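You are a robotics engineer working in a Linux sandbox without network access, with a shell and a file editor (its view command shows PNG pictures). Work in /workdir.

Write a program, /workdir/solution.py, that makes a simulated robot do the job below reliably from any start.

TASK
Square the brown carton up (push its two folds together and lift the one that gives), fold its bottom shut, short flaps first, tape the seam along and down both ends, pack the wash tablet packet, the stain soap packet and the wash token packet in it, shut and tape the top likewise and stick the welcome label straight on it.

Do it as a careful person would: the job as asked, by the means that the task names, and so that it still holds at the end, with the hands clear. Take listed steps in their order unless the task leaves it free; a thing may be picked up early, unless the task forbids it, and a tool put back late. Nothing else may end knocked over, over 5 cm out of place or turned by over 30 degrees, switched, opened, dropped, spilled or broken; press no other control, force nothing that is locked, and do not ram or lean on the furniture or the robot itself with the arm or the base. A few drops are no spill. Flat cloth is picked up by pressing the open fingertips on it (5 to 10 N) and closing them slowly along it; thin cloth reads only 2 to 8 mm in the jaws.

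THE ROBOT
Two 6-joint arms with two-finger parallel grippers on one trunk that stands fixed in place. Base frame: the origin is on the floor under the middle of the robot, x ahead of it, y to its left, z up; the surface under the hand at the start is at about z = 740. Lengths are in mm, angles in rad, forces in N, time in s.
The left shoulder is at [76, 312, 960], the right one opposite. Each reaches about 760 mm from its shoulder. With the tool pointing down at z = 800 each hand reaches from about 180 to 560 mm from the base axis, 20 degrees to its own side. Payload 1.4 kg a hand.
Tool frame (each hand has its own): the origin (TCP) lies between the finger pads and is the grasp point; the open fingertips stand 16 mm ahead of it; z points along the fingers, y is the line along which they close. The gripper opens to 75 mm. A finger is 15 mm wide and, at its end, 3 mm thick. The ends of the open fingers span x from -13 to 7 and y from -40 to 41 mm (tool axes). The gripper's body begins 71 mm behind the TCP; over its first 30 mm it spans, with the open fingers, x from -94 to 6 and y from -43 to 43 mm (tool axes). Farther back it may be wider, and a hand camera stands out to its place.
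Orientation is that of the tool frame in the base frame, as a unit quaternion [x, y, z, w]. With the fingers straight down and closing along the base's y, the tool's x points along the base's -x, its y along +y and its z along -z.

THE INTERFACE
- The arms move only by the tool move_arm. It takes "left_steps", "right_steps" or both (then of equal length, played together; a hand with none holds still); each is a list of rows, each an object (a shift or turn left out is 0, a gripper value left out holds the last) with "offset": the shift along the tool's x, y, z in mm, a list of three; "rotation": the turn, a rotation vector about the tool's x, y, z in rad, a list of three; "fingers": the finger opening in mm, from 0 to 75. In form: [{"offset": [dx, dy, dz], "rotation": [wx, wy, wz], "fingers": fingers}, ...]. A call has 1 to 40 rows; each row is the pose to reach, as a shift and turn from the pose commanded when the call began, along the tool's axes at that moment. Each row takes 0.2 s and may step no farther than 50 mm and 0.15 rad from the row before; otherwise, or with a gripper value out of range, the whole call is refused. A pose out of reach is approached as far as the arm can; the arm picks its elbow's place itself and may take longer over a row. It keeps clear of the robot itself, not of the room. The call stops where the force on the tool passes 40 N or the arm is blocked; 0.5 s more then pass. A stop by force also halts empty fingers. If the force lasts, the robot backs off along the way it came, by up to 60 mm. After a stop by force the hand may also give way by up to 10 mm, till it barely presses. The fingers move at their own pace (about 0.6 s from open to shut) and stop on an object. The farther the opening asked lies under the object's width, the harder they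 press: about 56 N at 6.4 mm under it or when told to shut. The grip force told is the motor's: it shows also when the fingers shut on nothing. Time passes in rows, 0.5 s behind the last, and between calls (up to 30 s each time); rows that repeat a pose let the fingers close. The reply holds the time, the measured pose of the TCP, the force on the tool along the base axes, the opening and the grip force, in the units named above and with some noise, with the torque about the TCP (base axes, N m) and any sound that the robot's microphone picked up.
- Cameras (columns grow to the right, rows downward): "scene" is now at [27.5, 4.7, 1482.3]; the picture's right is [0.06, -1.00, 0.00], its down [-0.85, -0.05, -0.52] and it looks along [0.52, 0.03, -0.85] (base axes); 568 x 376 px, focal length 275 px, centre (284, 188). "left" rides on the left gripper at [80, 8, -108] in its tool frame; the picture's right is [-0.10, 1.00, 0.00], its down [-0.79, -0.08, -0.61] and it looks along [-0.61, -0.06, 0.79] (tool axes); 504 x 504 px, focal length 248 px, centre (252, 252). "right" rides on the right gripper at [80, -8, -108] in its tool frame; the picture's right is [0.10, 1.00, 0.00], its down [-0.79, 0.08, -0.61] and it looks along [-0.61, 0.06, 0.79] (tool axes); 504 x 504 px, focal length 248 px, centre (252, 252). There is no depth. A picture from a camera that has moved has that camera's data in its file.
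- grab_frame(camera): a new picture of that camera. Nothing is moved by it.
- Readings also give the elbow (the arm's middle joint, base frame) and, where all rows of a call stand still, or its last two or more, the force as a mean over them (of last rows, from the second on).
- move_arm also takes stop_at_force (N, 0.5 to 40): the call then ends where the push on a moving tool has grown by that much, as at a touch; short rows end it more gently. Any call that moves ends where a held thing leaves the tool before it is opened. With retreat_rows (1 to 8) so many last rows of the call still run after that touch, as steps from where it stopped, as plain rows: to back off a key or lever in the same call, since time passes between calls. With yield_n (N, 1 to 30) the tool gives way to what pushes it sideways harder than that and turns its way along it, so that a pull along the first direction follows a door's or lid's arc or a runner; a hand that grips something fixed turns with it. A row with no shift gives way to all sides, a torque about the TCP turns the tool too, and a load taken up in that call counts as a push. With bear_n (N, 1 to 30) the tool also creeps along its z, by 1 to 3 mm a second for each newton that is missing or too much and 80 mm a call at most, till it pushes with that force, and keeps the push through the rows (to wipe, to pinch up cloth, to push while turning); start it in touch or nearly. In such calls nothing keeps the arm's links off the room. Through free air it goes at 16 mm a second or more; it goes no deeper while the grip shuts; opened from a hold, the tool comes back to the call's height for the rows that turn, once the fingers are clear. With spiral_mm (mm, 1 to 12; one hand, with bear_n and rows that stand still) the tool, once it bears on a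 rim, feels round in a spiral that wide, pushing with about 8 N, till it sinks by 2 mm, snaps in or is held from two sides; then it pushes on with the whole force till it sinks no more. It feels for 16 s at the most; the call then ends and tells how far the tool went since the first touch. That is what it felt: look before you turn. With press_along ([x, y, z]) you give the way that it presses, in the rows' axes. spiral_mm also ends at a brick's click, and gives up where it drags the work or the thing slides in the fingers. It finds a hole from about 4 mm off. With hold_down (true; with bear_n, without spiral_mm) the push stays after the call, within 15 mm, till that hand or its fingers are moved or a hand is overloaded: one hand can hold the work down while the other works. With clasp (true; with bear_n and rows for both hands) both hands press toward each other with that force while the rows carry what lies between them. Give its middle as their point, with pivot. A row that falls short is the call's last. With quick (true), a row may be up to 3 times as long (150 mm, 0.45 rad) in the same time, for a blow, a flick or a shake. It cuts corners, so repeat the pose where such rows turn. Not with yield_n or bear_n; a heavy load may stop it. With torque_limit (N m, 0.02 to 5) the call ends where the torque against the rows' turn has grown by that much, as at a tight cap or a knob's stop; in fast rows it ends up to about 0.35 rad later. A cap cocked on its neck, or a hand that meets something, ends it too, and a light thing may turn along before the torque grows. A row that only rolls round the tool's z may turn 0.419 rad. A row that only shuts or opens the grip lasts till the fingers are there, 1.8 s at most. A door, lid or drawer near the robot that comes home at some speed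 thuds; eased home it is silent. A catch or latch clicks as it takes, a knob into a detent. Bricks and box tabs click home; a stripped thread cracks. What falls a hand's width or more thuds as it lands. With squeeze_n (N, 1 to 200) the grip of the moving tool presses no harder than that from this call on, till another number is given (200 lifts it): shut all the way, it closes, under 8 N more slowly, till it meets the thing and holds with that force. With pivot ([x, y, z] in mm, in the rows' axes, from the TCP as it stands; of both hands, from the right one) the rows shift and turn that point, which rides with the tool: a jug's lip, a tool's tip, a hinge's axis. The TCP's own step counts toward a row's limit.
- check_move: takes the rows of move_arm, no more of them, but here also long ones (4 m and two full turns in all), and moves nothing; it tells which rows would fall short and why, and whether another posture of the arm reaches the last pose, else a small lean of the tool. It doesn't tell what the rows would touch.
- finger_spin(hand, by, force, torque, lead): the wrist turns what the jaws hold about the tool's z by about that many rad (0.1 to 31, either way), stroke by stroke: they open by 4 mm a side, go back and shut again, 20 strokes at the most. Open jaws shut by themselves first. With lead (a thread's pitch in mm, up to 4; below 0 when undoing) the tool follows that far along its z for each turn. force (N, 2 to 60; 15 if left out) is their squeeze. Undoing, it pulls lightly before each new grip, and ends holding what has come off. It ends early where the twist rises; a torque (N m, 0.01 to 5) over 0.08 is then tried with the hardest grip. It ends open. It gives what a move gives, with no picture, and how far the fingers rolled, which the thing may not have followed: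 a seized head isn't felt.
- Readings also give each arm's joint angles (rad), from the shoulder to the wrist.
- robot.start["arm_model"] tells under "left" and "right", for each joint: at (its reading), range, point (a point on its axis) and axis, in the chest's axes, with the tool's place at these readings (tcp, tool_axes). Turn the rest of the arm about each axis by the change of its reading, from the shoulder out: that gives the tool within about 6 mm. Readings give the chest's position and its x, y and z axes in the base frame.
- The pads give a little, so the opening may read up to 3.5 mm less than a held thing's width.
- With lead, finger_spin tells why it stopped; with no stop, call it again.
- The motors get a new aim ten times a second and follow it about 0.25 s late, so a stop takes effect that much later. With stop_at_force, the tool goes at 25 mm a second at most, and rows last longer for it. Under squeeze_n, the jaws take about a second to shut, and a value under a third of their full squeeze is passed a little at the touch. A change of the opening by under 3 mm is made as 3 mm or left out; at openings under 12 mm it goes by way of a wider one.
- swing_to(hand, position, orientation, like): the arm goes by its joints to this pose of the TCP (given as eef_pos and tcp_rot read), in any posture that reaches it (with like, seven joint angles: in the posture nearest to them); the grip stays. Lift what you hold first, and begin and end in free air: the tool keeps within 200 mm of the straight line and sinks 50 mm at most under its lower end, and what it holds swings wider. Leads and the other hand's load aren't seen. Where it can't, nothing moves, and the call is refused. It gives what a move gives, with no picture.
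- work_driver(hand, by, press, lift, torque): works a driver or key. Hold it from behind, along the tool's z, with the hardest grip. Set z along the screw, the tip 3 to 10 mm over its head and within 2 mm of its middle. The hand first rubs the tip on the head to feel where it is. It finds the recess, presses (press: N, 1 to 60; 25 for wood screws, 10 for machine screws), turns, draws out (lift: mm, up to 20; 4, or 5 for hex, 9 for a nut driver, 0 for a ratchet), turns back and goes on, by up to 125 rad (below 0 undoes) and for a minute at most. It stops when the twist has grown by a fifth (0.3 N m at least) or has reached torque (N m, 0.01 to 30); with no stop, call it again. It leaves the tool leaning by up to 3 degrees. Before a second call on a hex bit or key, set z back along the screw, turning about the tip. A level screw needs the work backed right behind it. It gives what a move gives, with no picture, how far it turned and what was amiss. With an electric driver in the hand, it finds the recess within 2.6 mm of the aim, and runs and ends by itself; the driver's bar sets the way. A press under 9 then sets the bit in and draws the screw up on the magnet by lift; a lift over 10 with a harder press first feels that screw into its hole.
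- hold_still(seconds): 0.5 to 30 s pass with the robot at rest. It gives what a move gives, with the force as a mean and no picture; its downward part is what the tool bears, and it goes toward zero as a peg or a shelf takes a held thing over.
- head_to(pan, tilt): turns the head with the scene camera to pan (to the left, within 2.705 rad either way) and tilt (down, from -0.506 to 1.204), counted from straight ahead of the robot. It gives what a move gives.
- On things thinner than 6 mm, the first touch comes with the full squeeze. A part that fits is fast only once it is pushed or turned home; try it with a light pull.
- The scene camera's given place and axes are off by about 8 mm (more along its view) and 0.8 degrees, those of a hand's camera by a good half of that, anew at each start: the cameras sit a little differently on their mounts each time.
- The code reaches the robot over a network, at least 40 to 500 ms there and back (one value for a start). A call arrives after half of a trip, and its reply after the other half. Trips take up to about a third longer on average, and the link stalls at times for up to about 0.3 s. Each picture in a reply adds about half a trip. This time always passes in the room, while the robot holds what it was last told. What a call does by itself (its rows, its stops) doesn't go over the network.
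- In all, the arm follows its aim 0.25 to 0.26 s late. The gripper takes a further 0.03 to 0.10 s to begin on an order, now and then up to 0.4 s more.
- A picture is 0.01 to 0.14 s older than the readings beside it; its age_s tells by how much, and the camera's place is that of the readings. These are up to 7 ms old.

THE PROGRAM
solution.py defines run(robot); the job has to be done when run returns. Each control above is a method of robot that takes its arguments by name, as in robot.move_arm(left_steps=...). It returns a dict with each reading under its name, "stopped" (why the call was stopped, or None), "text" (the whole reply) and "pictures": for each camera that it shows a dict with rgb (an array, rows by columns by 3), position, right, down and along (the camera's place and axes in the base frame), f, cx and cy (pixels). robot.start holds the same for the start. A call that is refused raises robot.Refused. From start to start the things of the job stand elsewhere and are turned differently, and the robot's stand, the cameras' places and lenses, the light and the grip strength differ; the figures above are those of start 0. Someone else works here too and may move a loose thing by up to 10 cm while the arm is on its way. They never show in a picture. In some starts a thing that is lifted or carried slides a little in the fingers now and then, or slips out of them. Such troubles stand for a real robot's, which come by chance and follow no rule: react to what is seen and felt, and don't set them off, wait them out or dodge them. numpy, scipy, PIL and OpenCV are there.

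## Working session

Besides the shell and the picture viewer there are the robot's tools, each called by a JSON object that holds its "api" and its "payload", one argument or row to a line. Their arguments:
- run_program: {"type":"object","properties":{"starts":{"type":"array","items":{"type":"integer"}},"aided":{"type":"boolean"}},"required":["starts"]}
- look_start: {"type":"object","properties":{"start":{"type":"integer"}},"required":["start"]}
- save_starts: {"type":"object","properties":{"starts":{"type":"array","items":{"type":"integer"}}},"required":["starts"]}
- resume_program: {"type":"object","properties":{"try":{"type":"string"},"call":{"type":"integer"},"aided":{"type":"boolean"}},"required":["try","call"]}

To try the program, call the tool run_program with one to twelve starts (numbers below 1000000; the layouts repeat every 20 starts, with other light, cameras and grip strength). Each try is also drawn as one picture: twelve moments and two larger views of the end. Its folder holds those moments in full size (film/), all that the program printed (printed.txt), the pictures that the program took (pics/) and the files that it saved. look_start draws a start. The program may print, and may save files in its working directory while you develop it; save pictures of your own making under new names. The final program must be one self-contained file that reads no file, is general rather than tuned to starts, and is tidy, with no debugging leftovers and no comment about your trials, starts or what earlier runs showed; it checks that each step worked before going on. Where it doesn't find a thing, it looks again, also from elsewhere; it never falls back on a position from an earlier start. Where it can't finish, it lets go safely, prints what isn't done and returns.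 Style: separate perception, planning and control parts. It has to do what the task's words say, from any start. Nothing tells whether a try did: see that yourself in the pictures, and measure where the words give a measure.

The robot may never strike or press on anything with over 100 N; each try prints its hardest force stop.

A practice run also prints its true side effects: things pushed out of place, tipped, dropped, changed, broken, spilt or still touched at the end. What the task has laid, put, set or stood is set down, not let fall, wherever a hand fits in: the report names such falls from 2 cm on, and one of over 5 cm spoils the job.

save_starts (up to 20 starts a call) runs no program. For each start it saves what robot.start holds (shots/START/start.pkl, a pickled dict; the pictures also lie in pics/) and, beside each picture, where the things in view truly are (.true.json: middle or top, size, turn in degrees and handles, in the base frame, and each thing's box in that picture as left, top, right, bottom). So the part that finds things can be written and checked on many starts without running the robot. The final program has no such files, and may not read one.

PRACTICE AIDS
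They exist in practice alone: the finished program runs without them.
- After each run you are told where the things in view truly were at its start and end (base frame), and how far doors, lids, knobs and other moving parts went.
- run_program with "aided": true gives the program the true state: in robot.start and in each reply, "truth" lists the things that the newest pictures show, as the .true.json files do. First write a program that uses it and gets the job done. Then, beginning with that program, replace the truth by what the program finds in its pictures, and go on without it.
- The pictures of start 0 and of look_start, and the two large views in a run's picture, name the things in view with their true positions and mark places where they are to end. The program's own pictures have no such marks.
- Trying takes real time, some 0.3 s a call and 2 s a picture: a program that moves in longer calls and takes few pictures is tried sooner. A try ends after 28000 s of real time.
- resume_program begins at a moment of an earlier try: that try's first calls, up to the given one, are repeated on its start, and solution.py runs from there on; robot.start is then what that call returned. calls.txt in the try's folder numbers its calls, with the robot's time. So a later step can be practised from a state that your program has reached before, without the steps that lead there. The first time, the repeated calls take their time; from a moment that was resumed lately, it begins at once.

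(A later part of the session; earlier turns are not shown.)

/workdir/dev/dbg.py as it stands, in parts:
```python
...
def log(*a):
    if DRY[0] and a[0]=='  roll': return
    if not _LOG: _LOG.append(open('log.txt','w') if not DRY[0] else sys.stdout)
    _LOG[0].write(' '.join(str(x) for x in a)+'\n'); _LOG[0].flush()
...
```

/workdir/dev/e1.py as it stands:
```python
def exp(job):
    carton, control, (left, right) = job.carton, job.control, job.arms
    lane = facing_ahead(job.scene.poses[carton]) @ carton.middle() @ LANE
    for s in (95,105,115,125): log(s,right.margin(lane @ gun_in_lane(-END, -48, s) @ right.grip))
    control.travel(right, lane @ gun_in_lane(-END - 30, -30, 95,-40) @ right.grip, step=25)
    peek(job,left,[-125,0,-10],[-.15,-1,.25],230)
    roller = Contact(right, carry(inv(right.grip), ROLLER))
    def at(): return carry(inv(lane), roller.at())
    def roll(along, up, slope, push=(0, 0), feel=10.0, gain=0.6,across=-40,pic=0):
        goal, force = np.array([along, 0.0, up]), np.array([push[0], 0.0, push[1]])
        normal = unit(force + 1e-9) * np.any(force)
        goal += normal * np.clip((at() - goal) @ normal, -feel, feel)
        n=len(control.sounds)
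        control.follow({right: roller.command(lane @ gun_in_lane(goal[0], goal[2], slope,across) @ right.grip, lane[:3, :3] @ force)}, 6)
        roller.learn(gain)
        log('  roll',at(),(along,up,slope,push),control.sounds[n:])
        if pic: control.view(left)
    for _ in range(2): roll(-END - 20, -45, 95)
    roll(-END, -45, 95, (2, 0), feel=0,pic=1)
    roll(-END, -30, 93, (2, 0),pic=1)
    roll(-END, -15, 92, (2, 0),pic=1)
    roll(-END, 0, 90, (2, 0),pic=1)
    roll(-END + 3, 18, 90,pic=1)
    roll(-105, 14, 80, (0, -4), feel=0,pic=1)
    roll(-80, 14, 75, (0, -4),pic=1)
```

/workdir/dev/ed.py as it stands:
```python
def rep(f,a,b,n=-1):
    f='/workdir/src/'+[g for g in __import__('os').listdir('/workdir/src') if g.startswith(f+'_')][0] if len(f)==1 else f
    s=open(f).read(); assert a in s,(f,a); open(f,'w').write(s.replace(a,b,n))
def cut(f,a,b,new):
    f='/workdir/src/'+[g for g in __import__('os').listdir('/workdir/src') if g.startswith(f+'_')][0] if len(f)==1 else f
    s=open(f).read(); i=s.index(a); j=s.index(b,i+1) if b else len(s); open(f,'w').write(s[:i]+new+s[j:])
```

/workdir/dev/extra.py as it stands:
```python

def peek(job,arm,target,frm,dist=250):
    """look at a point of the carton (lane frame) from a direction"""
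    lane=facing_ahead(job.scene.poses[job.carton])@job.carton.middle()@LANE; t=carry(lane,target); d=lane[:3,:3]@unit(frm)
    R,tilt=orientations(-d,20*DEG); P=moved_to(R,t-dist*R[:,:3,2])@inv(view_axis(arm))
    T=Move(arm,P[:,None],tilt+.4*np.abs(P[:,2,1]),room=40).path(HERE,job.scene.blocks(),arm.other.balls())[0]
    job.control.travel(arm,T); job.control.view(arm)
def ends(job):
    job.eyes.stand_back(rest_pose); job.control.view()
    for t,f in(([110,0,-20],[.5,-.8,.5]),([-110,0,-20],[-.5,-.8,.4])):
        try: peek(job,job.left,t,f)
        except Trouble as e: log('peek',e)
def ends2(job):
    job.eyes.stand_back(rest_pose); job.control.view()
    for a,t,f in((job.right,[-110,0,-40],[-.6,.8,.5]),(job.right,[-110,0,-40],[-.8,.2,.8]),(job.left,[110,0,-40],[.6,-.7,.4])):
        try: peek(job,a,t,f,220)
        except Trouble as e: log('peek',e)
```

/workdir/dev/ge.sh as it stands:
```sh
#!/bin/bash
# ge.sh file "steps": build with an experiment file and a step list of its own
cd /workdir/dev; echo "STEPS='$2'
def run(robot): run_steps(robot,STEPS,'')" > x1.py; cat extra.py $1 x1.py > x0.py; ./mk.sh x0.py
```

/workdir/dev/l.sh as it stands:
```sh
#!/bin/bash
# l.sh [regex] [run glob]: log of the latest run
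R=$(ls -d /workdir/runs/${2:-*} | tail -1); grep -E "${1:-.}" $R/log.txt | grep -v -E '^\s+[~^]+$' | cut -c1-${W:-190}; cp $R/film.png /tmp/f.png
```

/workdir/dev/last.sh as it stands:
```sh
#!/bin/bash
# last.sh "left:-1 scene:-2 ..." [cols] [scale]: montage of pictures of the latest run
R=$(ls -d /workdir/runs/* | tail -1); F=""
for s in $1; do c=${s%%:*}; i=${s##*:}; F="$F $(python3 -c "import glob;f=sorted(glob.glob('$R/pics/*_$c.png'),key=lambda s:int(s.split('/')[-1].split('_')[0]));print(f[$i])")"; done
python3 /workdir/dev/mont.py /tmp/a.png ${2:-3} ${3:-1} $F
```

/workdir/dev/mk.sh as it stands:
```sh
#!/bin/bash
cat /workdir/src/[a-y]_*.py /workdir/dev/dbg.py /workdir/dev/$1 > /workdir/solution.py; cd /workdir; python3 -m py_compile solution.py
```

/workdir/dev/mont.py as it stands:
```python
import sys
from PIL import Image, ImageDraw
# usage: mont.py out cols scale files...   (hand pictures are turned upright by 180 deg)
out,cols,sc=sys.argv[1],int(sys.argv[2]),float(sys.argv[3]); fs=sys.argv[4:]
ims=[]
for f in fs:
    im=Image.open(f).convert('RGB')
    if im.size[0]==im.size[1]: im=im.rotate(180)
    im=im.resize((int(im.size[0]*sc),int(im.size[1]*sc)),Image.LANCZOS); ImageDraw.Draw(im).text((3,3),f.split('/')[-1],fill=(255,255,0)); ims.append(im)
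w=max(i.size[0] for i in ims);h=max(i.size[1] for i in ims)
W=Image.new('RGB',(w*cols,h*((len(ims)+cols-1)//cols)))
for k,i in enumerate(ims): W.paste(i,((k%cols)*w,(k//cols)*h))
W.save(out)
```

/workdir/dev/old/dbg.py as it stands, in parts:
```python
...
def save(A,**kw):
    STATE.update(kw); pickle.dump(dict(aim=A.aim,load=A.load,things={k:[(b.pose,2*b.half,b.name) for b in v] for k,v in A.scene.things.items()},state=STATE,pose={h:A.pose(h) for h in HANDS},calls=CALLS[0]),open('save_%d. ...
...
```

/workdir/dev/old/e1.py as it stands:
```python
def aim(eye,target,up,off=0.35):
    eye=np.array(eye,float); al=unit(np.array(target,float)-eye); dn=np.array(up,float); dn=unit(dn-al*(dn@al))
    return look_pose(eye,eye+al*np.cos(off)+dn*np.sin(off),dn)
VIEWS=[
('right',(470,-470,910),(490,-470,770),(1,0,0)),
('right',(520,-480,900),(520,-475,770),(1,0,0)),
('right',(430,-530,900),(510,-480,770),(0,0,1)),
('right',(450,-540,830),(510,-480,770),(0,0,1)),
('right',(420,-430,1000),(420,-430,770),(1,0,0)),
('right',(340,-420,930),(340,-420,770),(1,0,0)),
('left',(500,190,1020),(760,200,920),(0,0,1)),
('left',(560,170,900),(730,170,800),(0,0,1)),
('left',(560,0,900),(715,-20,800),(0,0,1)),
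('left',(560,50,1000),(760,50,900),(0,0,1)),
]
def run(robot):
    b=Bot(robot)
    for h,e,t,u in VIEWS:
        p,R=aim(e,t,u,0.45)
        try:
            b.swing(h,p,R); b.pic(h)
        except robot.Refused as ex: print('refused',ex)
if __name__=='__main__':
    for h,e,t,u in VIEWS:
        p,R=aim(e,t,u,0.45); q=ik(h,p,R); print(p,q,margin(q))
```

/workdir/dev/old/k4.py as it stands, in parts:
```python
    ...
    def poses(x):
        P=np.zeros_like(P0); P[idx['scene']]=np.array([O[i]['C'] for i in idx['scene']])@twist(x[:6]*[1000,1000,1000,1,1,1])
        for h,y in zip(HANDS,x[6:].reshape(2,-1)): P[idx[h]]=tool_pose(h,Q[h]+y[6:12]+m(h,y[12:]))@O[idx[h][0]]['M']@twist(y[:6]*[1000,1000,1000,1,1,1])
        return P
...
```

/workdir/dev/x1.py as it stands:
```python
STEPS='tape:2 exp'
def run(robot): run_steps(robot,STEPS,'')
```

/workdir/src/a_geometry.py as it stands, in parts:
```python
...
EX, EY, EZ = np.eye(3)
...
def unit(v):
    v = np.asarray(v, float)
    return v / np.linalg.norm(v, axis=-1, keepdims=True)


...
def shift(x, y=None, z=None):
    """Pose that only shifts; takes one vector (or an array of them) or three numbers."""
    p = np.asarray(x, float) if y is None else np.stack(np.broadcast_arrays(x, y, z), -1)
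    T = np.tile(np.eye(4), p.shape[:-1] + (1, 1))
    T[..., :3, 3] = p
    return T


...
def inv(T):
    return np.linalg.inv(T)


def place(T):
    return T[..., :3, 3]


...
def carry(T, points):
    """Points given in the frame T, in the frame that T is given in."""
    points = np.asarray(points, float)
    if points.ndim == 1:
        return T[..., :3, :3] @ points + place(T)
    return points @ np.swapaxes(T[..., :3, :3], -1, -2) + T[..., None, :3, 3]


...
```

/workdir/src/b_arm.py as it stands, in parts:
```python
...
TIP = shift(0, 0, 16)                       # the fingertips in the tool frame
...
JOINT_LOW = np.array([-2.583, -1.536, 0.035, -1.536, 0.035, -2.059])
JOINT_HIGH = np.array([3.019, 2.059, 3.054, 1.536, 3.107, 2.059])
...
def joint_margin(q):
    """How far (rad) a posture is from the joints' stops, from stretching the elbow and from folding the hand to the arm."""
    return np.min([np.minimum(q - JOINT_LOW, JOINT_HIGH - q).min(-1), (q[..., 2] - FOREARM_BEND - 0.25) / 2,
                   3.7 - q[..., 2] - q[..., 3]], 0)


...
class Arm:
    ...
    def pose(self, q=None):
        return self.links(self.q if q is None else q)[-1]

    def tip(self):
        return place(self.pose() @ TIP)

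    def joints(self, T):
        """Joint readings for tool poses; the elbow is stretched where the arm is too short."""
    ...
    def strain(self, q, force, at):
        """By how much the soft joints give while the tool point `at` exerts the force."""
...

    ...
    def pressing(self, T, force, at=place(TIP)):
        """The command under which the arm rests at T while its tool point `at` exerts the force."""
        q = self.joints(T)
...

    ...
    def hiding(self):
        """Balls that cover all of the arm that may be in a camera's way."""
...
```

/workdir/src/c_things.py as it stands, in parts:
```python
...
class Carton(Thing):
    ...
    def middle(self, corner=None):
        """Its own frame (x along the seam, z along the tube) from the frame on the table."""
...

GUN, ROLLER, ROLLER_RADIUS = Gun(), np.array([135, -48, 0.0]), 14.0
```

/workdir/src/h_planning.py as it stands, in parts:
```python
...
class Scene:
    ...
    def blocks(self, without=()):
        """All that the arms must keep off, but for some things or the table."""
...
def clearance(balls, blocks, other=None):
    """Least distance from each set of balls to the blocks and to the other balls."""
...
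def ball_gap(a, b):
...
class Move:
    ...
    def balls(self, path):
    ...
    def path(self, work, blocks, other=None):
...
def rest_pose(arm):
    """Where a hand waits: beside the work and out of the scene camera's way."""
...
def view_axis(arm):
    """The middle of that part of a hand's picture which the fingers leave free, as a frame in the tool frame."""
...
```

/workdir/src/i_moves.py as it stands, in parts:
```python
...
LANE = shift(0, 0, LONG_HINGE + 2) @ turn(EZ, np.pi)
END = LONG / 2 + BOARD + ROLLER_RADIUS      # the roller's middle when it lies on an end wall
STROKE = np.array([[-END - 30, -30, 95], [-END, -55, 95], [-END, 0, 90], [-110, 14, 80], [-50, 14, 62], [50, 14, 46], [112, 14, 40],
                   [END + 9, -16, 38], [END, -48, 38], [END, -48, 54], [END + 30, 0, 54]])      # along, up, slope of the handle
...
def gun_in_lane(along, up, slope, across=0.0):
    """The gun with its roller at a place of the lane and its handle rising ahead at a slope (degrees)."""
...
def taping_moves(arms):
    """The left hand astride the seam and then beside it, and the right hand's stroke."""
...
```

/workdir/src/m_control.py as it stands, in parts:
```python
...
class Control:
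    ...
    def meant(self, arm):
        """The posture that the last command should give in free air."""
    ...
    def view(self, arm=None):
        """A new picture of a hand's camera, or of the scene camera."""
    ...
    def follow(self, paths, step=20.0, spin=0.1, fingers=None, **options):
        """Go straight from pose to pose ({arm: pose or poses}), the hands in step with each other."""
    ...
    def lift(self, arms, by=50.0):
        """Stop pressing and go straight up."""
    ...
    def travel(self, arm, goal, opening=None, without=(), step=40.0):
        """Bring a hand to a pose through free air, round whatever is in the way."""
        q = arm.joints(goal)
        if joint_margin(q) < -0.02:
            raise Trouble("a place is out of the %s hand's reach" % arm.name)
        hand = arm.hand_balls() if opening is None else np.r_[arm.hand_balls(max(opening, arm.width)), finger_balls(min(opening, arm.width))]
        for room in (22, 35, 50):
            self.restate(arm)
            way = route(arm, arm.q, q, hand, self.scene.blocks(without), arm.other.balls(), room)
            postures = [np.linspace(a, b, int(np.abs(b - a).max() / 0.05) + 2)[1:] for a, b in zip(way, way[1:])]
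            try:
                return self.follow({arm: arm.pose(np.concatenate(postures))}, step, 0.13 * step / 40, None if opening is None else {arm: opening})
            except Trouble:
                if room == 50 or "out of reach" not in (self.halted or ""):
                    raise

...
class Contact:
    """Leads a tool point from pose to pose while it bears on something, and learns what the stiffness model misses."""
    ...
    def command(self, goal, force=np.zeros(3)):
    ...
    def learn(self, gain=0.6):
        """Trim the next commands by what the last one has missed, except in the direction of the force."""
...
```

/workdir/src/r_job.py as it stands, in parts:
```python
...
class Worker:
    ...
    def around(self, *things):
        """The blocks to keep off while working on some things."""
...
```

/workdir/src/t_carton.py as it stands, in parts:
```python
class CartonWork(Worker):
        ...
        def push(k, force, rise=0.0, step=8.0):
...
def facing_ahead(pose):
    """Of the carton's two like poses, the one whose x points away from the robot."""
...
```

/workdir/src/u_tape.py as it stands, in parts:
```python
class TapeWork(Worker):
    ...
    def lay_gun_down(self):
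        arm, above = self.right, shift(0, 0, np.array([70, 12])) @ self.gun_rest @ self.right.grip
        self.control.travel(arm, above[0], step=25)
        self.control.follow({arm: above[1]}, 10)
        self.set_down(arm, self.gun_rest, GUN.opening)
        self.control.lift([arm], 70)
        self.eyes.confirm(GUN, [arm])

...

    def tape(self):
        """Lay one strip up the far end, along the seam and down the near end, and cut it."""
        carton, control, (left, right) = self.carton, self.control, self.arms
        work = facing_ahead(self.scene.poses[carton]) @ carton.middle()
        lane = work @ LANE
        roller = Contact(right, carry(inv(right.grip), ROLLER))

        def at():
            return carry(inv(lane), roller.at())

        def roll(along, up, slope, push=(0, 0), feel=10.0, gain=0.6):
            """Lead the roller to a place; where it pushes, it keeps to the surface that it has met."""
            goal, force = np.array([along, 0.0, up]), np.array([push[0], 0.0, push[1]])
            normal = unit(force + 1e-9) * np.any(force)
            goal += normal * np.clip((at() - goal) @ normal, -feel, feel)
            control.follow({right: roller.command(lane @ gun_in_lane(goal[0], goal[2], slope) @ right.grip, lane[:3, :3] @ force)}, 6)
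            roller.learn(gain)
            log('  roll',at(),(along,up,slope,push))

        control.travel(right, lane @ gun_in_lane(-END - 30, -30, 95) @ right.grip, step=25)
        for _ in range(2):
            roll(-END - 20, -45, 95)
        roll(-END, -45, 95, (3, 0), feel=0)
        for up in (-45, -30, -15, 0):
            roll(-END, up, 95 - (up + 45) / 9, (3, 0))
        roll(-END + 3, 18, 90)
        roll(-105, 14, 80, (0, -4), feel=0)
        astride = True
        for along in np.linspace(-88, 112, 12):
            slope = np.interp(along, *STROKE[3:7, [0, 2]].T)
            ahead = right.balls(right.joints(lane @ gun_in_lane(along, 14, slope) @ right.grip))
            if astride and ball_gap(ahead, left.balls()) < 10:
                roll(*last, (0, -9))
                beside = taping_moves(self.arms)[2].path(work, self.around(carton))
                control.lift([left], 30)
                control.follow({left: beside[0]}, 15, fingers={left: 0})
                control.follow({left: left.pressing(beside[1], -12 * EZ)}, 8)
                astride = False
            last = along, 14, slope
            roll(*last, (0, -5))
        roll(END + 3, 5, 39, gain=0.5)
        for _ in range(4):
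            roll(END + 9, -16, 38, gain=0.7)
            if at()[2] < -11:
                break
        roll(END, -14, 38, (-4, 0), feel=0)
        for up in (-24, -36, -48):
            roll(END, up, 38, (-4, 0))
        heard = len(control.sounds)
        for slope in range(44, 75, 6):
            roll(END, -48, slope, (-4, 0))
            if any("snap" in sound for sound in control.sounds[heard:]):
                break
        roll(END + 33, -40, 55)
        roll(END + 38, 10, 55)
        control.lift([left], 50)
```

{"api": "resume_program", "payload": {
  "try": "072_start12",
  "call": 615,
  "aided": true
}}

```text
start 12: the program ran to its end; ended at 1054 s after 4 calls; force stops 0; side effects: wc gun is still touched; picture: runs/074_start12/film.png
truly, at the start (base frame, mm): brown carton middle [425.0, 180.0, 742.0], turned -101.0 degrees; wash tablet packet middle [461.0, 400.0, 758.0], turned -92.0 degrees; brown carton inside top [381.0, 189.0, 818.0], turned -101.0 degrees; stain soap packet middle [345.0, 424.0, 755.0], turned 143.0 degrees; wash token packet middle [207.0, 299.0, 755.0], turned 116.0 degrees; welcome label middle [547.0, -224.0, 815.0], turned -82.0 degrees; brown carton back bottom flap middle [308.0, 50.0, 751.0], turned to 0.0 degrees (shut 90.0, open 0.0); brown carton left bottom flap middle [348.0, 231.0, 748.0], turned to 0.0 degrees (shut 90.0, open 0.0); brown carton back wall middle [395.0, 33.0, 751.0], turned to 178.0 degrees (shut 90.0, open 0.0); brown carton front bottom flap middle [338.0, 197.0, 742.0], turned to 0.0 degrees (shut 90.0, open 0.0); brown carton left wall middle [432.0, 214.0, 748.0], turned to 2.0 degrees (shut 90.0, open 0.0); brown carton back top flap middle [482.0, 15.0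, 751.0], turned to 0.0 degrees (shut 90.0, open 0.0); brown carton left top flap middle [515.0, 197.0, 748.0], turned to 0.0 degrees (shut 90.0, open 0.0); brown carton front top flap middle [512.0, 162.0, 742.0], turned to 0.0 degrees (shut 90.0, open 0.0); leaflet middle [676.0, 176.0, 873.0], turned -105.0 degrees
truly, at the end (base frame, mm): brown carton middle [446.0, 40.0, 792.0], turned -42.0 degrees; wash tablet packet middle [368.0, -46.0, 765.0], turned 137.0 degrees; stain soap packet middle [418.0, 3.0, 762.0], turned 137.0 degrees; wash token packet middle [408.0, -1.0, 792.0], turned 136.0 degrees; welcome label middle [547.0, -224.0, 815.0], turned -82.0 degrees; brown carton front top flap middle [420.0, 12.0, 843.0], turned to 90.3 degrees (shut 90.0, open 0.0); red tape gun middle [252.0, 129.0, 1095.0], turned -31.0 degrees; brown carton left top flap middle [342.0, 32.0, 839.0], turned to 90.0 degrees (shut 90.0, open 0.0); brown carton back top flap middle [372.0, -49.0, 843.0], turned to 90.3 degrees (shut 90.0, open 0.0); brown carton right top flap middle [450.0, -69.0, 839.0], turned to 90.0 degrees (shut 90.0, open 0.0); brown carton left wall middle [313.0, 56.0, 792.0], turned to 88.2 degrees (shut 90.0, open 0.0); brown carton front bottom flap middle [420.0, 12.0, 742.0], turned to 90.0 degrees (shut 90.0, open 0.0); brown carton left bottom flap middle [342.0, 32.0, 745.0], turned to 89.7 degrees (shut 90.0, open 0.0); brown carton back wall middle [346.0, -77.0, 792.0], turned to 91.8 degrees (shut 90.0, open 0.0); brown carton right wall middle [479.0, -94.0, 792.0], turned to 88.2 degrees (shut 90.0, open 0.0); brown carton back bottom flap middle [372.0, -49.0, 742.0], turned to 90.0 degrees (shut 90.0, open 0.0)
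truly, parts that move: brown carton back bottom flap turns from 90 (shut) to 0 (open) degrees: 0 at the start, 0 to 90.1 on the way, 90 at the end; brown carton left bottom flap turns from 90 (shut) to 0 (open) degrees: 0 at the start, 0 to 89.8 on the way, 89.7 at the end; brown carton back wall turns from 90 (shut) to 0 (open) degrees: 178 at the start, 91.7 to 178 on the way, 91.8 at the end; brown carton front bottom flap turns from 90 (shut) to 0 (open) degrees: 0 at the start, 0 to 90.1 on the way, 90 at the end; brown carton left wall turns from 90 (shut) to 0 (open) degrees: 2 at the start, 2 to 88.3 on the way, 88.2 at the end; brown carton back top flap turns from 90 (shut) to 0 (open) degrees: 0 at the start, -0.9 to 90.3 on the way, 90.3 at the end; brown carton left top flap turns from 90 (shut) to 0 (open) degrees: 0 at the start, 0 to 163.5 on the way, 90 at the end; brown carton front top flap turns from 90 (shut) to 0 (open) degrees: 0 at the start, 0 to 90.3 on the way, 90.3 at the end
```

```bash
cd /workdir/dev; W=170 ./l.sh "." | grep -v "held err" | tail -20
```

```text
time 1047.5 [(0, 1047.5, np.float64(0.4)), (305, 933.6, np.float64(343.9)), (355, 894.6, np.float64(379.9))]
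RESUMED /workdir/runs/072_start12/ck_tape:2_615.pkl
STEP exp
95 0.5349954510405095
105 0.5290006449382971
115 0.5133139066479722
125 0.4914304659751385
   #616 t1051 r [ 227  171 1116] lag [-349  276  120] F [-1  0 -5] w 21.9 m0.80
      box [396 -19 -42] z792 tilt0 up0 W88 BT=90 FB=90 FT=90 LB=90 LT=90 RT=90
   HALT right hand out of reach, approached as far as the arm can: row 6 (row 6: the arm would meet the other arm; short by 16.0 mm and 0.035 rad)
   #618 t1054 r [ 232  163 1126] lag [-343  269  130] F [-1 -1 -4] w 21.9 m0.80
   HALT right hand out of reach, approached as far as the arm can: row 1 (row 1: the arm would meet the other arm; short by 6.0 mm and 0.017 rad)
FAIL exp   File "solution.py", line 2136, in g
    r=f(**k); CALLS[0]+=1; s.take(r)
Refused: it found no way there; nothing moved
```

```bash
cd /workdir/dev; python3 - <<'E'
from ed import *
rep('m',"self.scene.blocks(without), arm.other.balls(), room)","self.scene.blocks(without), arm.other.hiding(), room)")
rep('u',"""        self.control.travel(arm, above[0], step=25)
""","""        self.control.travel(self.left, rest_pose(self.left))
        self.control.travel(arm, above[0], step=25)
""")
E
sed -i 's/^    control.travel(right, lane @ gun_in_lane(-END - 30/    control.travel(left, rest_pose(left))\n&/' e1.py; ./ge.sh e1.py "tape:2 exp"
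```

```text
(no output)
```

{"api": "resume_program", "payload": {
  "try": "072_start12",
  "call": 615,
  "aided": true
}}

```text
start 12: the program ran to its end; ended at 1057 s after 2 calls; force stops 0; side effects: wc gun is still touched; picture: runs/075_start12/film.png
truly, at the start (base frame, mm): brown carton middle [425.0, 180.0, 742.0], turned -101.0 degrees; wash tablet packet middle [461.0, 400.0, 758.0], turned -92.0 degrees; brown carton inside top [381.0, 189.0, 818.0], turned -101.0 degrees; stain soap packet middle [345.0, 424.0, 755.0], turned 143.0 degrees; wash token packet middle [207.0, 299.0, 755.0], turned 116.0 degrees; welcome label middle [547.0, -224.0, 815.0], turned -82.0 degrees; brown carton back bottom flap middle [308.0, 50.0, 751.0], turned to 0.0 degrees (shut 90.0, open 0.0); brown carton left bottom flap middle [348.0, 231.0, 748.0], turned to 0.0 degrees (shut 90.0, open 0.0); brown carton back wall middle [395.0, 33.0, 751.0], turned to 178.0 degrees (shut 90.0, open 0.0); brown carton front bottom flap middle [338.0, 197.0, 742.0], turned to 0.0 degrees (shut 90.0, open 0.0); brown carton left wall middle [432.0, 214.0, 748.0], turned to 2.0 degrees (shut 90.0, open 0.0); brown carton back top flap middle [482.0, 15.0, 751.0], turned to 0.0 degrees (shut 90.0, open 0.0); brown carton left top flap middle [515.0, 197.0, 748.0], turned to 0.0 degrees (shut 90.0, open 0.0); brown carton front top flap middle [512.0, 162.0, 742.0], turned to 0.0 degrees (shut 90.0, open 0.0); leaflet middle [676.0, 176.0, 873.0], turned -105.0 degrees
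truly, at the end (base frame, mm): brown carton middle [446.0, 40.0, 792.0], turned -42.0 degrees; welcome label middle [547.0, -224.0, 815.0], turned -82.0 degrees; red tape gun middle [572.0, -125.0, 956.0], turned 132.0 degrees; label feeder middle [573.0, -220.0, 777.0], turned -82.0 degrees; brown carton front top flap middle [420.0, 12.0, 843.0], turned to 90.3 degrees (shut 90.0, open 0.0); brown carton back top flap middle [372.0, -49.0, 843.0], turned to 90.3 degrees (shut 90.0, open 0.0); brown carton back wall middle [346.0, -77.0, 792.0], turned to 91.8 degrees (shut 90.0, open 0.0); brown carton left top flap middle [342.0, 32.0, 839.0], turned to 90.0 degrees (shut 90.0, open 0.0); leaflet middle [676.0, 176.0, 873.0], turned -105.0 degrees; brown carton left wall middle [313.0, 56.0, 792.0], turned to 88.2 degrees (shut 90.0, open 0.0)
truly, parts that move: brown carton back bottom flap turns from 90 (shut) to 0 (open) degrees: 0 at the start, 0 to 0 on the way, 0 at the end; brown carton left bottom flap turns from 90 (shut) to 0 (open) degrees: 0 at the start, 0 to 0 on the way, 0 at the end; brown carton back wall turns from 90 (shut) to 0 (open) degrees: 178 at the start, 91.8 to 178 on the way, 91.8 at the end; brown carton front bottom flap turns from 90 (shut) to 0 (open) degrees: 0 at the start, 0 to 0 on the way, 0 at the end; brown carton left wall turns from 90 (shut) to 0 (open) degrees: 2 at the start, 2 to 88.2 on the way, 88.2 at the end; brown carton back top flap turns from 90 (shut) to 0 (open) degrees: 0 at the start, 0 to 90.3 on the way, 90.3 at the end; brown carton left top flap turns from 90 (shut) to 0 (open) degrees: 0 at the start, 0 to 90 on the way, 90 at the end; brown carton front top flap turns from 90 (shut) to 0 (open)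 degrees: 0 at the start, 0 to 90.3 on the way, 90.3 at the end
```

```bash
cd /workdir/dev; W=170 ./l.sh "roll|HALT|FAIL|Trouble|box" | tail -20; ./last.sh "left:-8 left:-7 left:-6 left:-5 left:-4 left:-3 left:-2 left:-1" 4 0.9
```

```text
      box [396 -19 -42] z792 tilt0 up0 W88 BT=90 FT=90 LT=90
FAIL exp   File "solution.py", line 2274, in exp
    raise Trouble("the %s hand has no posture for the step" % self.arm.name)
<run_path>.Trouble: the left hand has no posture for the stepTraceback (most recent call last):
  File "<string>", line 1, in <module>
    import glob;f=sorted(glob.glob('/workdir/runs/075_start12/pics/*_left.png'),key=lambda s:int(s.split('/')[-1].split('_')[0]));print(f[-8])
                                                                                                                                        ~^^^^
IndexError: list index out of range
Traceback (most recent call last):
  File "<string>", line 1, in <module>
    import glob;f=sorted(glob.glob('/workdir/runs/075_start12/pics/*_left.png'),key=lambda s:int(s.split('/')[-1].split('_')[0]));print(f[-7])
                                                                                                                                        ~^^^^
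IndexError: list index out of range
Traceback (most recent call last):
  File "<string>", line 1, in <module>
    import glob;f=sorted(glob.glob('/workdir/runs/075_start12/pics/*_left.png'),key=lambda s:int(s.split('/')[-1].split('_')[0]));print(f[-6])
                                                                                                                                        ~^^^^
IndexError: list index out of range
Traceback (most recent call last):
  File "<string>", line 1, in <module>
    import glob;f=sorted(glob.glob('/workdir/runs/075_start12/pics/*_left.png'),key=lambda s:int(s.split('/')[-1].split('_')[0]));print(f[-5])
                                                                                                                                        ~^^^^
IndexError: list index out of range
Traceback (most recent call last):
  File "<string>", line 1, in <module>
    import glob;f=sorted(glob.glob('/workdir/runs/075_start12/pics/*_left.png'),key=lambda s:int(s.split('/')[-1].split('_')[0]));print(f[-4])
                                                                                                                                        ~^^^^
IndexError: list index out of range
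Traceback (most recent call last):
  File "<string>", line 1, in <module>
    import glob;f=sorted(glob.glob('/workdir/runs/075_start12/pics/*_left.png'),key=lambda s:int(s.split('/')[-1].split('_')[0]));print(f[-3])
                                                                                                                                        ~^^^^
IndexError: list index out of range
Traceback (most recent call last):
  File "<string>", line 1, in <module>
    import glob;f=sorted(glob.glob('/workdir/runs/075_start12/pics/*_left.png'),key=lambda s:int(s.split('/')[-1].split('_')[0]));print(f[-2])
                                                                                                                                        ~^^^^
IndexError: list index out of range
Traceback (most recent call last):
  File "<string>", line 1, in <module>
    import glob;f=sorted(glob.glob('/workdir/runs/075_start12/pics/*_left.png'),key=lambda s:int(s.split('/')[-1].split('_')[0]));print(f[-1])
                                                                                                                                        ~^^^^
IndexError: list index out of range
Traceback (most recent call last):
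  File "/workdir/dev/mont.py", line 10, in <module>
    w=max(i.size[0] for i in ims);h=max(i.size[1] for i in ims)
ValueError: max() iterable argument is empty
```

View /tmp/a.png

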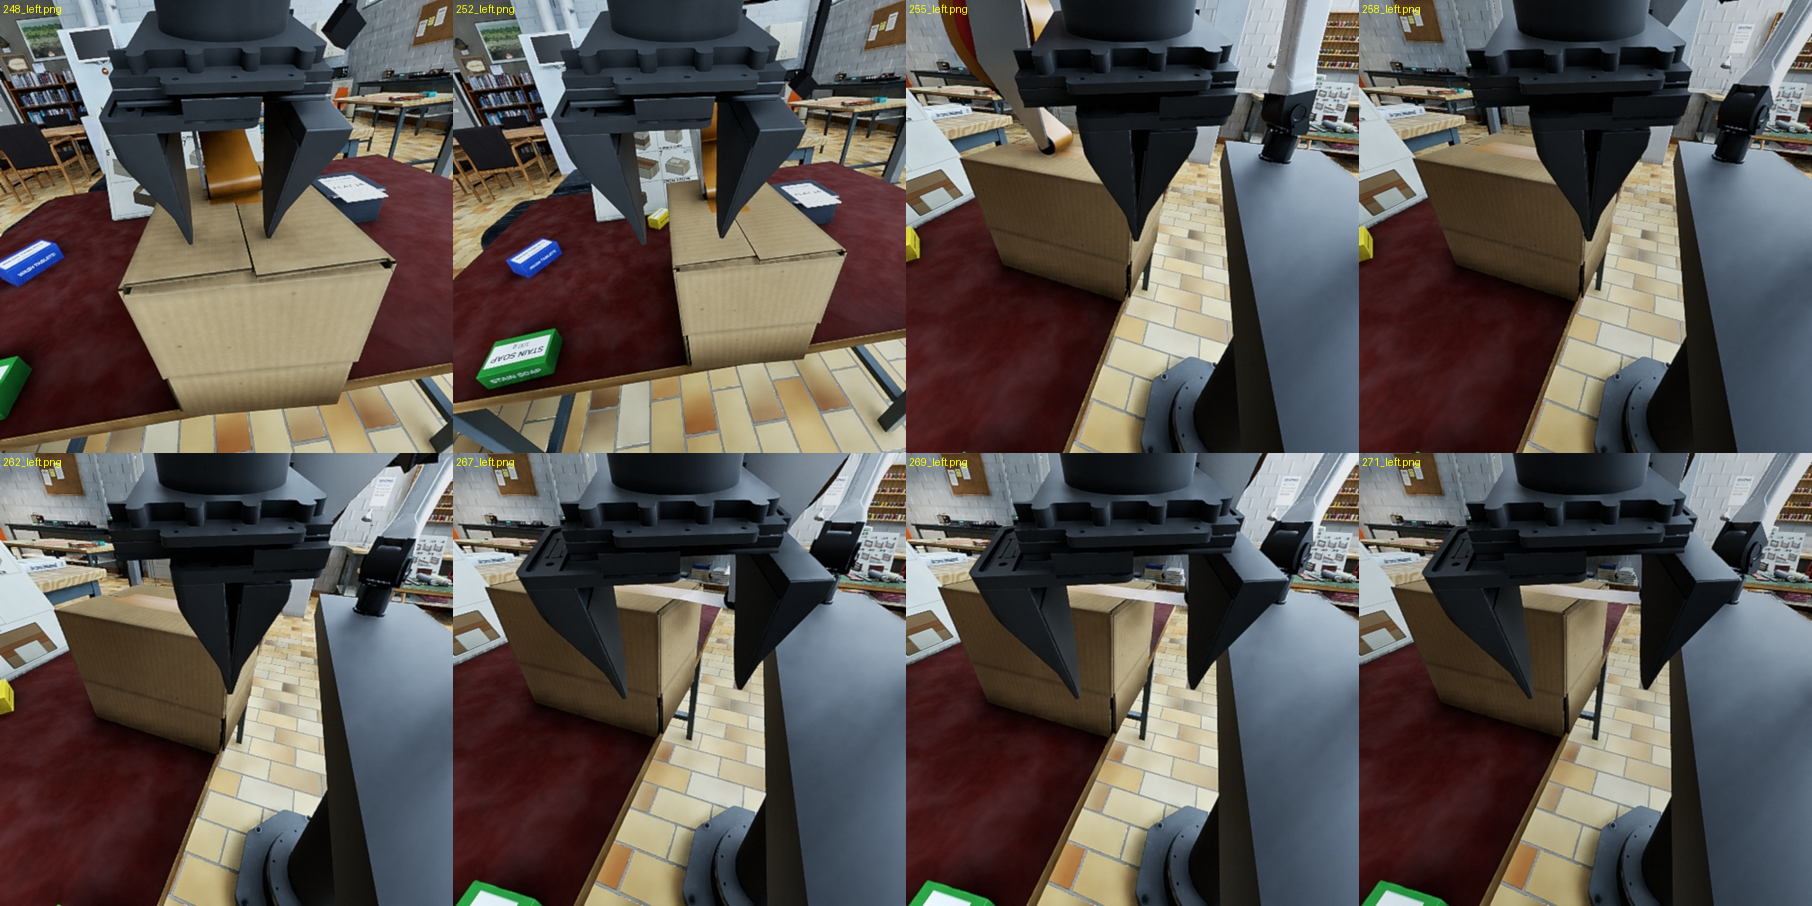

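```bash
cd /workdir/dev; python3 - <<'E'
s=open('extra.py').read()
a=s.index('def peek'); b=s.index('def ends(')
s=s[:a]+'''def peek(job,arm,target,frm,dist=250):
    """look at a point of the carton (lane frame) from about a direction"""
    lane=facing_ahead(job.scene.poses[job.carton])@job.carton.middle()@LANE; t=carry(lane,target); d=lane[:3,:3]@unit(frm)
    q=np.random.default_rng(1).uniform(JOINT_LOW+.15,JOINT_HIGH-.15,(150000,6)); q[:,0]=np.random.default_rng(2).uniform(-1,1.5,len(q)); q=q[joint_margin(q)>.12]
    E=arm.pose(q)@view_axis(arm); s=t-place(E); r=np.linalg.norm(s,axis=1); s=unit(s)
    c=np.arccos(np.clip(-s@d,-1,1))+np.abs(r-dist)/400+3*np.maximum(0,np.arccos((s*E[:,:3,2]).sum(1))-.3)
    o=np.argsort(c)[:600]; o=o[clearance(arm.balls(q[o]),job.scene.blocks(),arm.other.hiding())>35]
    log('peek',c[o[0]],r[o[0]],-s[o[0]]@lane[:3,:3])
    job.control.travel(arm,arm.pose(q[o[0]])); job.control.view(arm)
'''+s[b:]
open('extra.py','w').write(s)
E
./ge.sh e1.py "tape:2 exp"
```

```text
(no output)
```

{"api": "resume_program", "payload": {
  "try": "072_start12",
  "call": 615,
  "aided": true
}}

```text
start 12: the program ran to its end; ended at 1080 s after 21 calls; force stops 0; side effects: wc gun is still touched; picture: runs/076_start12/film.png
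truly, at the start (base frame, mm): brown carton middle [425.0, 180.0, 742.0], turned -101.0 degrees; wash tablet packet middle [461.0, 400.0, 758.0], turned -92.0 degrees; brown carton inside top [381.0, 189.0, 818.0], turned -101.0 degrees; stain soap packet middle [345.0, 424.0, 755.0], turned 143.0 degrees; wash token packet middle [207.0, 299.0, 755.0], turned 116.0 degrees; welcome label middle [547.0, -224.0, 815.0], turned -82.0 degrees; brown carton back bottom flap middle [308.0, 50.0, 751.0], turned to 0.0 degrees (shut 90.0, open 0.0); brown carton left bottom flap middle [348.0, 231.0, 748.0], turned to 0.0 degrees (shut 90.0, open 0.0); brown carton back wall middle [395.0, 33.0, 751.0], turned to 178.0 degrees (shut 90.0, open 0.0); brown carton front bottom flap middle [338.0, 197.0, 742.0], turned to 0.0 degrees (shut 90.0, open 0.0); brown carton left wall middle [432.0, 214.0, 748.0], turned to 2.0 degrees (shut 90.0, open 0.0); brown carton back top flap middle [482.0, 15.0, 751.0], turned to 0.0 degrees (shut 90.0, open 0.0); brown carton left top flap middle [515.0, 197.0, 748.0], turned to 0.0 degrees (shut 90.0, open 0.0); brown carton front top flap middle [512.0, 162.0, 742.0], turned to 0.0 degrees (shut 90.0, open 0.0); leaflet middle [676.0, 176.0, 873.0], turned -105.0 degrees
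truly, at the end (base frame, mm): brown carton middle [398.0, 80.0, 792.0], turned -40.0 degrees; welcome label middle [547.0, -224.0, 815.0], turned -82.0 degrees; red tape gun middle [477.0, -48.0, 968.0], turned -55.0 degrees; brown carton right top flap middle [407.0, -28.0, 839.0], turned to 90.0 degrees (shut 90.0, open 0.0); brown carton front top flap middle [374.0, 51.0, 843.0], turned to 90.3 degrees (shut 90.0, open 0.0); brown carton right wall middle [437.0, -52.0, 792.0], turned to 88.2 degrees (shut 90.0, open 0.0); brown carton back top flap middle [328.0, -11.0, 843.0], turned to 90.2 degrees (shut 90.0, open 0.0); leaflet middle [676.0, 176.0, 873.0], turned -105.0 degrees; brown carton left top flap middle [295.0, 67.0, 839.0], turned to 90.0 degrees (shut 90.0, open 0.0); brown carton back wall middle [303.0, -41.0, 792.0], turned to 91.8 degrees (shut 90.0, open 0.0); brown carton left wall middle [265.0, 91.0, 792.0], turned to 88.2 degrees (shut 90.0, open 0.0); label feeder middle [573.0, -220.0, 777.0], turned -82.0 degrees
truly, parts that move: brown carton back bottom flap turns from 90 (shut) to 0 (open) degrees: 0 at the start, 0 to 0 on the way, 0 at the end; brown carton left bottom flap turns from 90 (shut) to 0 (open) degrees: 0 at the start, 0 to 0 on the way, 0 at the end; brown carton back wall turns from 90 (shut) to 0 (open) degrees: 178 at the start, 91.8 to 178 on the way, 91.8 at the end; brown carton front bottom flap turns from 90 (shut) to 0 (open) degrees: 0 at the start, 0 to 0 on the way, 0 at the end; brown carton left wall turns from 90 (shut) to 0 (open) degrees: 2 at the start, 2 to 88.2 on the way, 88.2 at the end; brown carton back top flap turns from 90 (shut) to 0 (open) degrees: 0 at the start, 0 to 90.3 on the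 way, 90.2 at the end; brown carton left top flap turns from 90 (shut) to 0 (open) degrees: 0 at the start, 0 to 90 on the way, 90 at the end; brown carton front top flap turns from 90 (shut) to 0 (open) degrees: 0 at the start, 0 to 90.3 on the way, 90.3 at the end
```

```bash
cd /workdir/dev; W=170 ./l.sh "roll|HALT|FAIL|Trouble|box|peek" | tail -20; ./last.sh "left:-8 left:-7 left:-6 left:-5 left:-4 left:-3 left:-2 left:-1" 4 0.9 2>&1 | tail -1
```

```text
      box [396 -19 -42] z792 tilt0 up0 W88 BT=90 FT=90 LT=90
peek 0.643099553781739 284.57738096839245 [ 0.4 -0.9  0.2]
  roll [-151.   -41.9  -39.1] (-147.0, -45, 95, (0, 0)) []
  roll [-150.3  -40.3  -42.8] (-147.0, -45, 95, (0, 0)) []
      box [375  -3 -41] z792 tilt0 up0 W88 BT=90 FT=90 LT=90
  roll [-113.3  -38.1  -51.5] (-127.0, -45, 95, (2, 0)) []
      box [371   2 -40] z792 tilt0 up0 W88 BT=90 FT=90 LT=90
  roll [-106.5  -40.1  -31.2] (-127.0, -30, 93, (2, 0)) []
      box [369   3 -40] z792 tilt0 up0 W88 BT=90 FT=90 LT=90 RT=90
  roll [-104.9  -35.8  -20.1] (-127.0, -15, 92, (2, 0)) []
  roll [-103.3  -39.6   -2.1] (-127.0, 0, 90, (2, 0)) []
  roll [-118.8  -41.7   18.4] (-124.0, 18, 90, (0, 0)) []
  roll [-105.6  -15.1  -16.9] (-105, 14, 80, (0, -4)) []
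      box [351  20 -40] z792 tilt0 up0 W88 BT=90 FT=90 LT=90 RT=90
  roll [-78.6 -26.9 -25. ] (-80, 14, 75, (0, -4)) []
```

```bash
cd /workdir/dev; python3 - <<'E'
from PIL import Image
import glob
fs=sorted(glob.glob('../runs/076_start12/pics/*_left.png'))[1:7]
W=Image.new('RGB',(1500,900))
for k,f in enumerate(fs):
    W.paste(Image.open(f).rotate(180).crop((120,200,400,452)).resize((500,450),Image.LANCZOS),(k%3*500,k//3*450))
W.save('/tmp/a.png')
E
```

```text
(no output)
```

View /tmp/a.png

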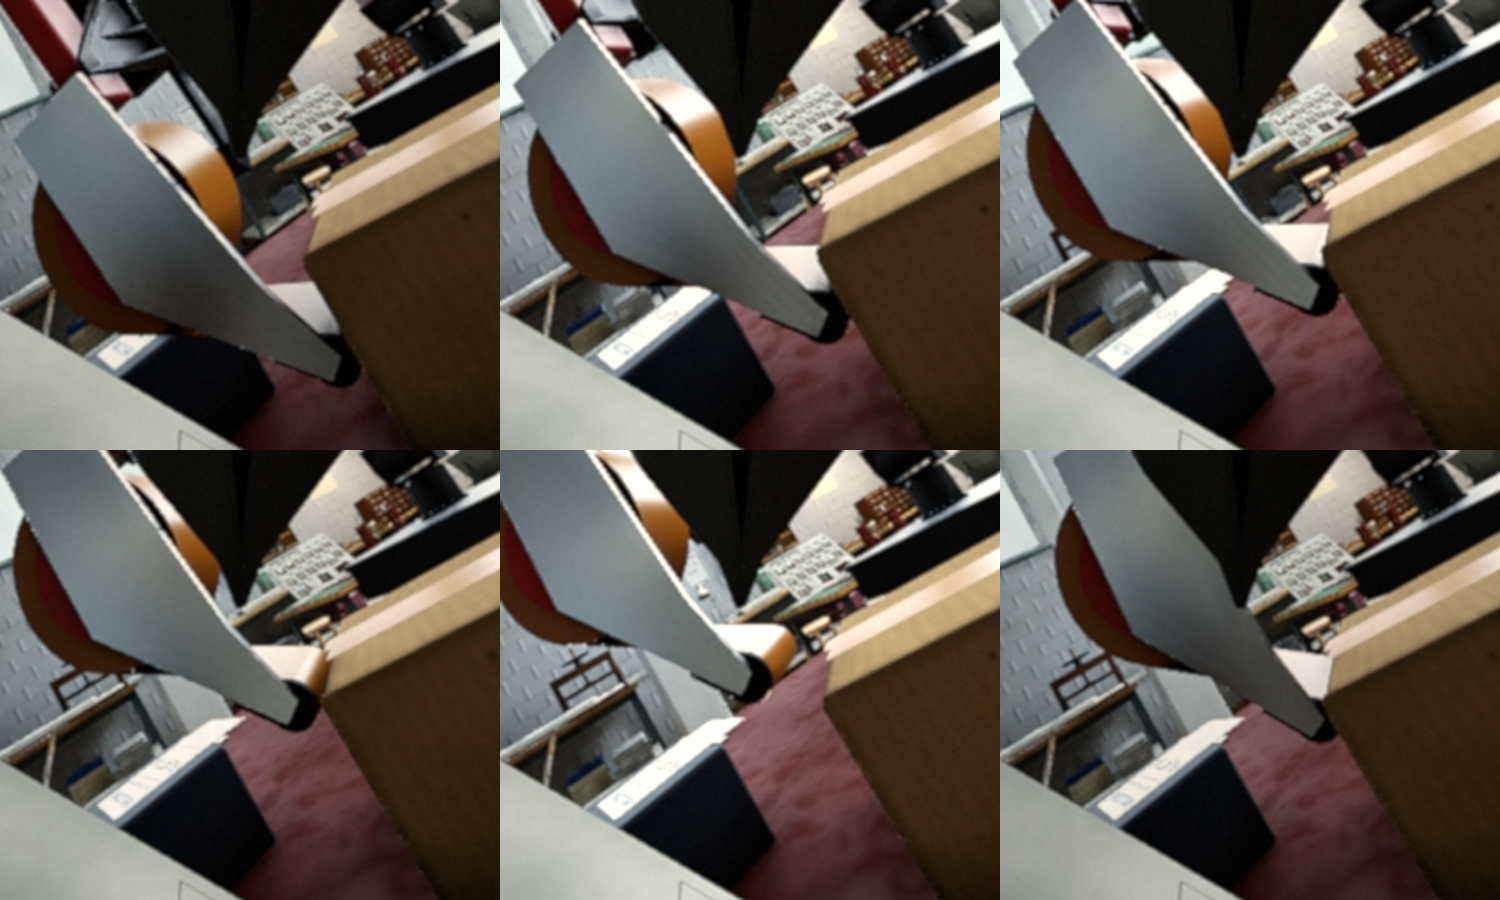

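```bash
cd /workdir/dev; python3 - <<'E'
from ed import *
rep('c',"np.array([135, -48, 0.0]), 14.0","np.array([135, -48, 0.0]), 12.0")
cut('u','    def tape(self):',None,'''    def tape(self):
        """Lay one strip up the far end, along the seam and down the near end, and cut it."""
        carton, control, (left, right) = self.carton, self.control, self.arms
        work = facing_ahead(self.scene.poses[carton]) @ carton.middle()
        lane, holding = work @ LANE, control.meant(left)
        roller = Contact(right, carry(inv(right.grip), ROLLER))

        def at():
            return carry(inv(lane), roller.at())

        def roll(along, up, slope, push=(0, 0), feel=10.0, gain=0.6):
            """Lead the roller to a place; where it pushes, it keeps to the surface that it has met, and the left hand braces."""
            goal, force = np.array([along, 0.0, up]), np.array([push[0], 0.0, push[1]])
            normal = unit(force + 1e-9) * np.any(force)
            goal += normal * np.clip((at() - goal) @ normal, -feel, feel)
            heard = len(control.sounds)
            control.follow({right: roller.command(lane @ gun_in_lane(goal[0], goal[2], slope) @ right.grip, lane[:3, :3] @ force),
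                            left: left.pose(holding + left.strain(left.q, -0.6 * push[0] * lane[:3, 0], place(TIP)))}, 6)
            roller.learn(gain)
            log('  roll',at(),np.round((along,up,slope)),push,control.sounds[heard:],left.tip())

        control.travel(right, lane @ gun_in_lane(-END - 30, -30, 95) @ right.grip, step=25)
        for _ in range(2):
            roll(-END - 20, -38, 95)
        roll(-END, -38, 95, (3, 0), feel=0)
        roll(-END, -38, 95, (7, 0))
        lane = lane @ shift(np.clip(at()[0] + END, -15, 15), 0, 0)
        for up in (-27, -16, -6):
            roll(-END, up, 95 - (up + 38) / 9, (7, 0))
        roll(-END, 0, 90)
        roll(-END + 3, 16, 90)
        roll(-103, 12, 80, (0, -5), feel=0)
        astride = True
        for along in np.linspace(-86, 106, 12):
            slope = np.interp(along, *STROKE[3:7, [0, 2]].T)
            ahead = right.balls(right.joints(lane @ gun_in_lane(along, 12, slope) @ right.grip))
            if astride and ball_gap(ahead, left.balls()) < 10:
                roll(*last, (0, -9))
                beside = taping_moves(self.arms)[2].path(work, self.around(carton))
                control.lift([left], 30)
                control.follow({left: beside[0]}, 15, fingers={left: 0})
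                control.follow({left: left.pressing(beside[1], -16 * EZ)}, 8)
                astride, holding = False, control.meant(left)
            last = along, 12, slope
            roll(*last, (0, -6))
        roll(END - 8, 14, 40, gain=0.3)
        roll(END + 3, 5, 39, gain=0.5)
        for _ in range(4):
            roll(END + 7, -14, 38, gain=0.7)
            if at()[2] < -9:
                break
        roll(END, -13, 38, (-3, 0), feel=0)
        for up in (-13, -24, -36, -48):
            roll(END, up, 38, (-7, 0))
        heard = len(control.sounds)
        for slope in range(44, 75, 6):
            roll(END, -48, slope, (-6, 0))
            if any("snap" in sound for sound in control.sounds[heard:]):
                break
        roll(END + 33, -40, 55)
        roll(END + 38, 10, 55)
        control.lift([left], 50)
''')
E
./ge.sh /dev/null "hold_flaps_down:2 tape:2 lay_gun_down:2 ends2"
```

```text
(no output)
```

{"api": "resume_program", "payload": {
  "try": "072_start12",
  "call": 576,
  "aided": true
}}

```text
start 12: the program ran to its end; ended at 1026 s after 23 calls; force stops 0; side effects: wc carton front top is still touched; wc gun is still touched; picture: runs/077_start12/film.png
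truly, at the start (base frame, mm): brown carton middle [425.0, 180.0, 742.0], turned -101.0 degrees; wash tablet packet middle [461.0, 400.0, 758.0], turned -92.0 degrees; brown carton inside top [381.0, 189.0, 818.0], turned -101.0 degrees; stain soap packet middle [345.0, 424.0, 755.0], turned 143.0 degrees; wash token packet middle [207.0, 299.0, 755.0], turned 116.0 degrees; welcome label middle [547.0, -224.0, 815.0], turned -82.0 degrees; brown carton back bottom flap middle [308.0, 50.0, 751.0], turned to 0.0 degrees (shut 90.0, open 0.0); brown carton left bottom flap middle [348.0, 231.0, 748.0], turned to 0.0 degrees (shut 90.0, open 0.0); brown carton back wall middle [395.0, 33.0, 751.0], turned to 178.0 degrees (shut 90.0, open 0.0); brown carton front bottom flap middle [338.0, 197.0, 742.0], turned to 0.0 degrees (shut 90.0, open 0.0); brown carton left wall middle [432.0, 214.0, 748.0], turned to 2.0 degrees (shut 90.0, open 0.0); brown carton back top flap middle [482.0, 15.0, 751.0], turned to 0.0 degrees (shut 90.0, open 0.0); brown carton left top flap middle [515.0, 197.0, 748.0], turned to 0.0 degrees (shut 90.0, open 0.0); brown carton front top flap middle [512.0, 162.0, 742.0], turned to 0.0 degrees (shut 90.0, open 0.0); leaflet middle [676.0, 176.0, 873.0], turned -105.0 degrees
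truly, at the end (base frame, mm): brown carton middle [356.0, 155.0, 792.0], turned -114.0 degrees; wash tablet packet middle [246.0, 199.0, 764.0], turned 64.0 degrees; stain soap packet middle [312.0, 169.0, 761.0], turned 66.0 degrees; wash token packet middle [301.0, 182.0, 790.0], turned 62.0 degrees; welcome label middle [547.0, -224.0, 815.0], turned -82.0 degrees; red tape gun middle [285.0, 43.0, 892.0], turned -62.0 degrees; brown carton front top flap middle [389.0, 140.0, 856.0], turned to -69.4 degrees (shut 90.0, open 0.0); brown carton right top flap middle [257.0, 120.0, 841.0], turned to 87.9 degrees (shut 90.0, open 0.0); brown carton right wall middle [241.0, 86.0, 792.0], turned to 91.5 degrees (shut 90.0, open 0.0); brown carton back top flap middle [241.0, 211.0, 871.0], turned to 42.5 degrees (shut 90.0, open 0.0); brown carton front bottom flap middle [321.0, 170.0, 742.0], turned to 90.0 degrees (shut 90.0, open 0.0); brown carton right bottom flap middle [258.0, 120.0, 745.0], turned to 89.7 degrees (shut 90.0, open 0.0); brown carton back wall middle [218.0, 222.0, 792.0], turned to 88.5 degrees (shut 90.0, open 0.0); brown carton left top flap middle [316.0, 256.0, 839.0], turned to 89.9 degrees (shut 90.0, open 0.0); brown carton back bottom flap middle [252.0, 206.0, 742.0], turned to 90.0 degrees (shut 90.0, open 0.0); brown carton left bottom flap middle [316.0, 256.0, 745.0], turned to 89.7 degrees (shut 90.0, open 0.0)
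truly, parts that move: brown carton back bottom flap turns from 90 (shut) to 0 (open) degrees: 0 at the start, 0 to 90.1 on the way, 90 at the end; brown carton left bottom flap turns from 90 (shut) to 0 (open) degrees: 0 at the start, 0 to 89.8 on the way, 89.7 at the end; brown carton back wall turns from 90 (shut) to 0 (open) degrees: 178 at the start, 88.5 to 178 on the way, 88.5 at the end; brown carton front bottom flap turns from 90 (shut) to 0 (open) degrees: 0 at the start, 0 to 90.1 on the way, 90 at the end; brown carton left wall turns from 90 (shut) to 0 (open) degrees: 2 at the start, 2 to 88.3 on the way, 88.3 at the end; brown carton back top flap turns from 90 (shut) to 0 (open) degrees: 0 at the start, -0.9 to 90.3 on the way, 42.5 at the end; brown carton left top flap turns from 90 (shut) to 0 (open) degrees: 0 at the start, 0 to 163.5 on the way, 89.9 at the end; brown carton front top flap turns from 90 (shut) to 0 (open) degrees: 0 at the start, -69.4 to 90.3 on the way, -69.4 at the end
```

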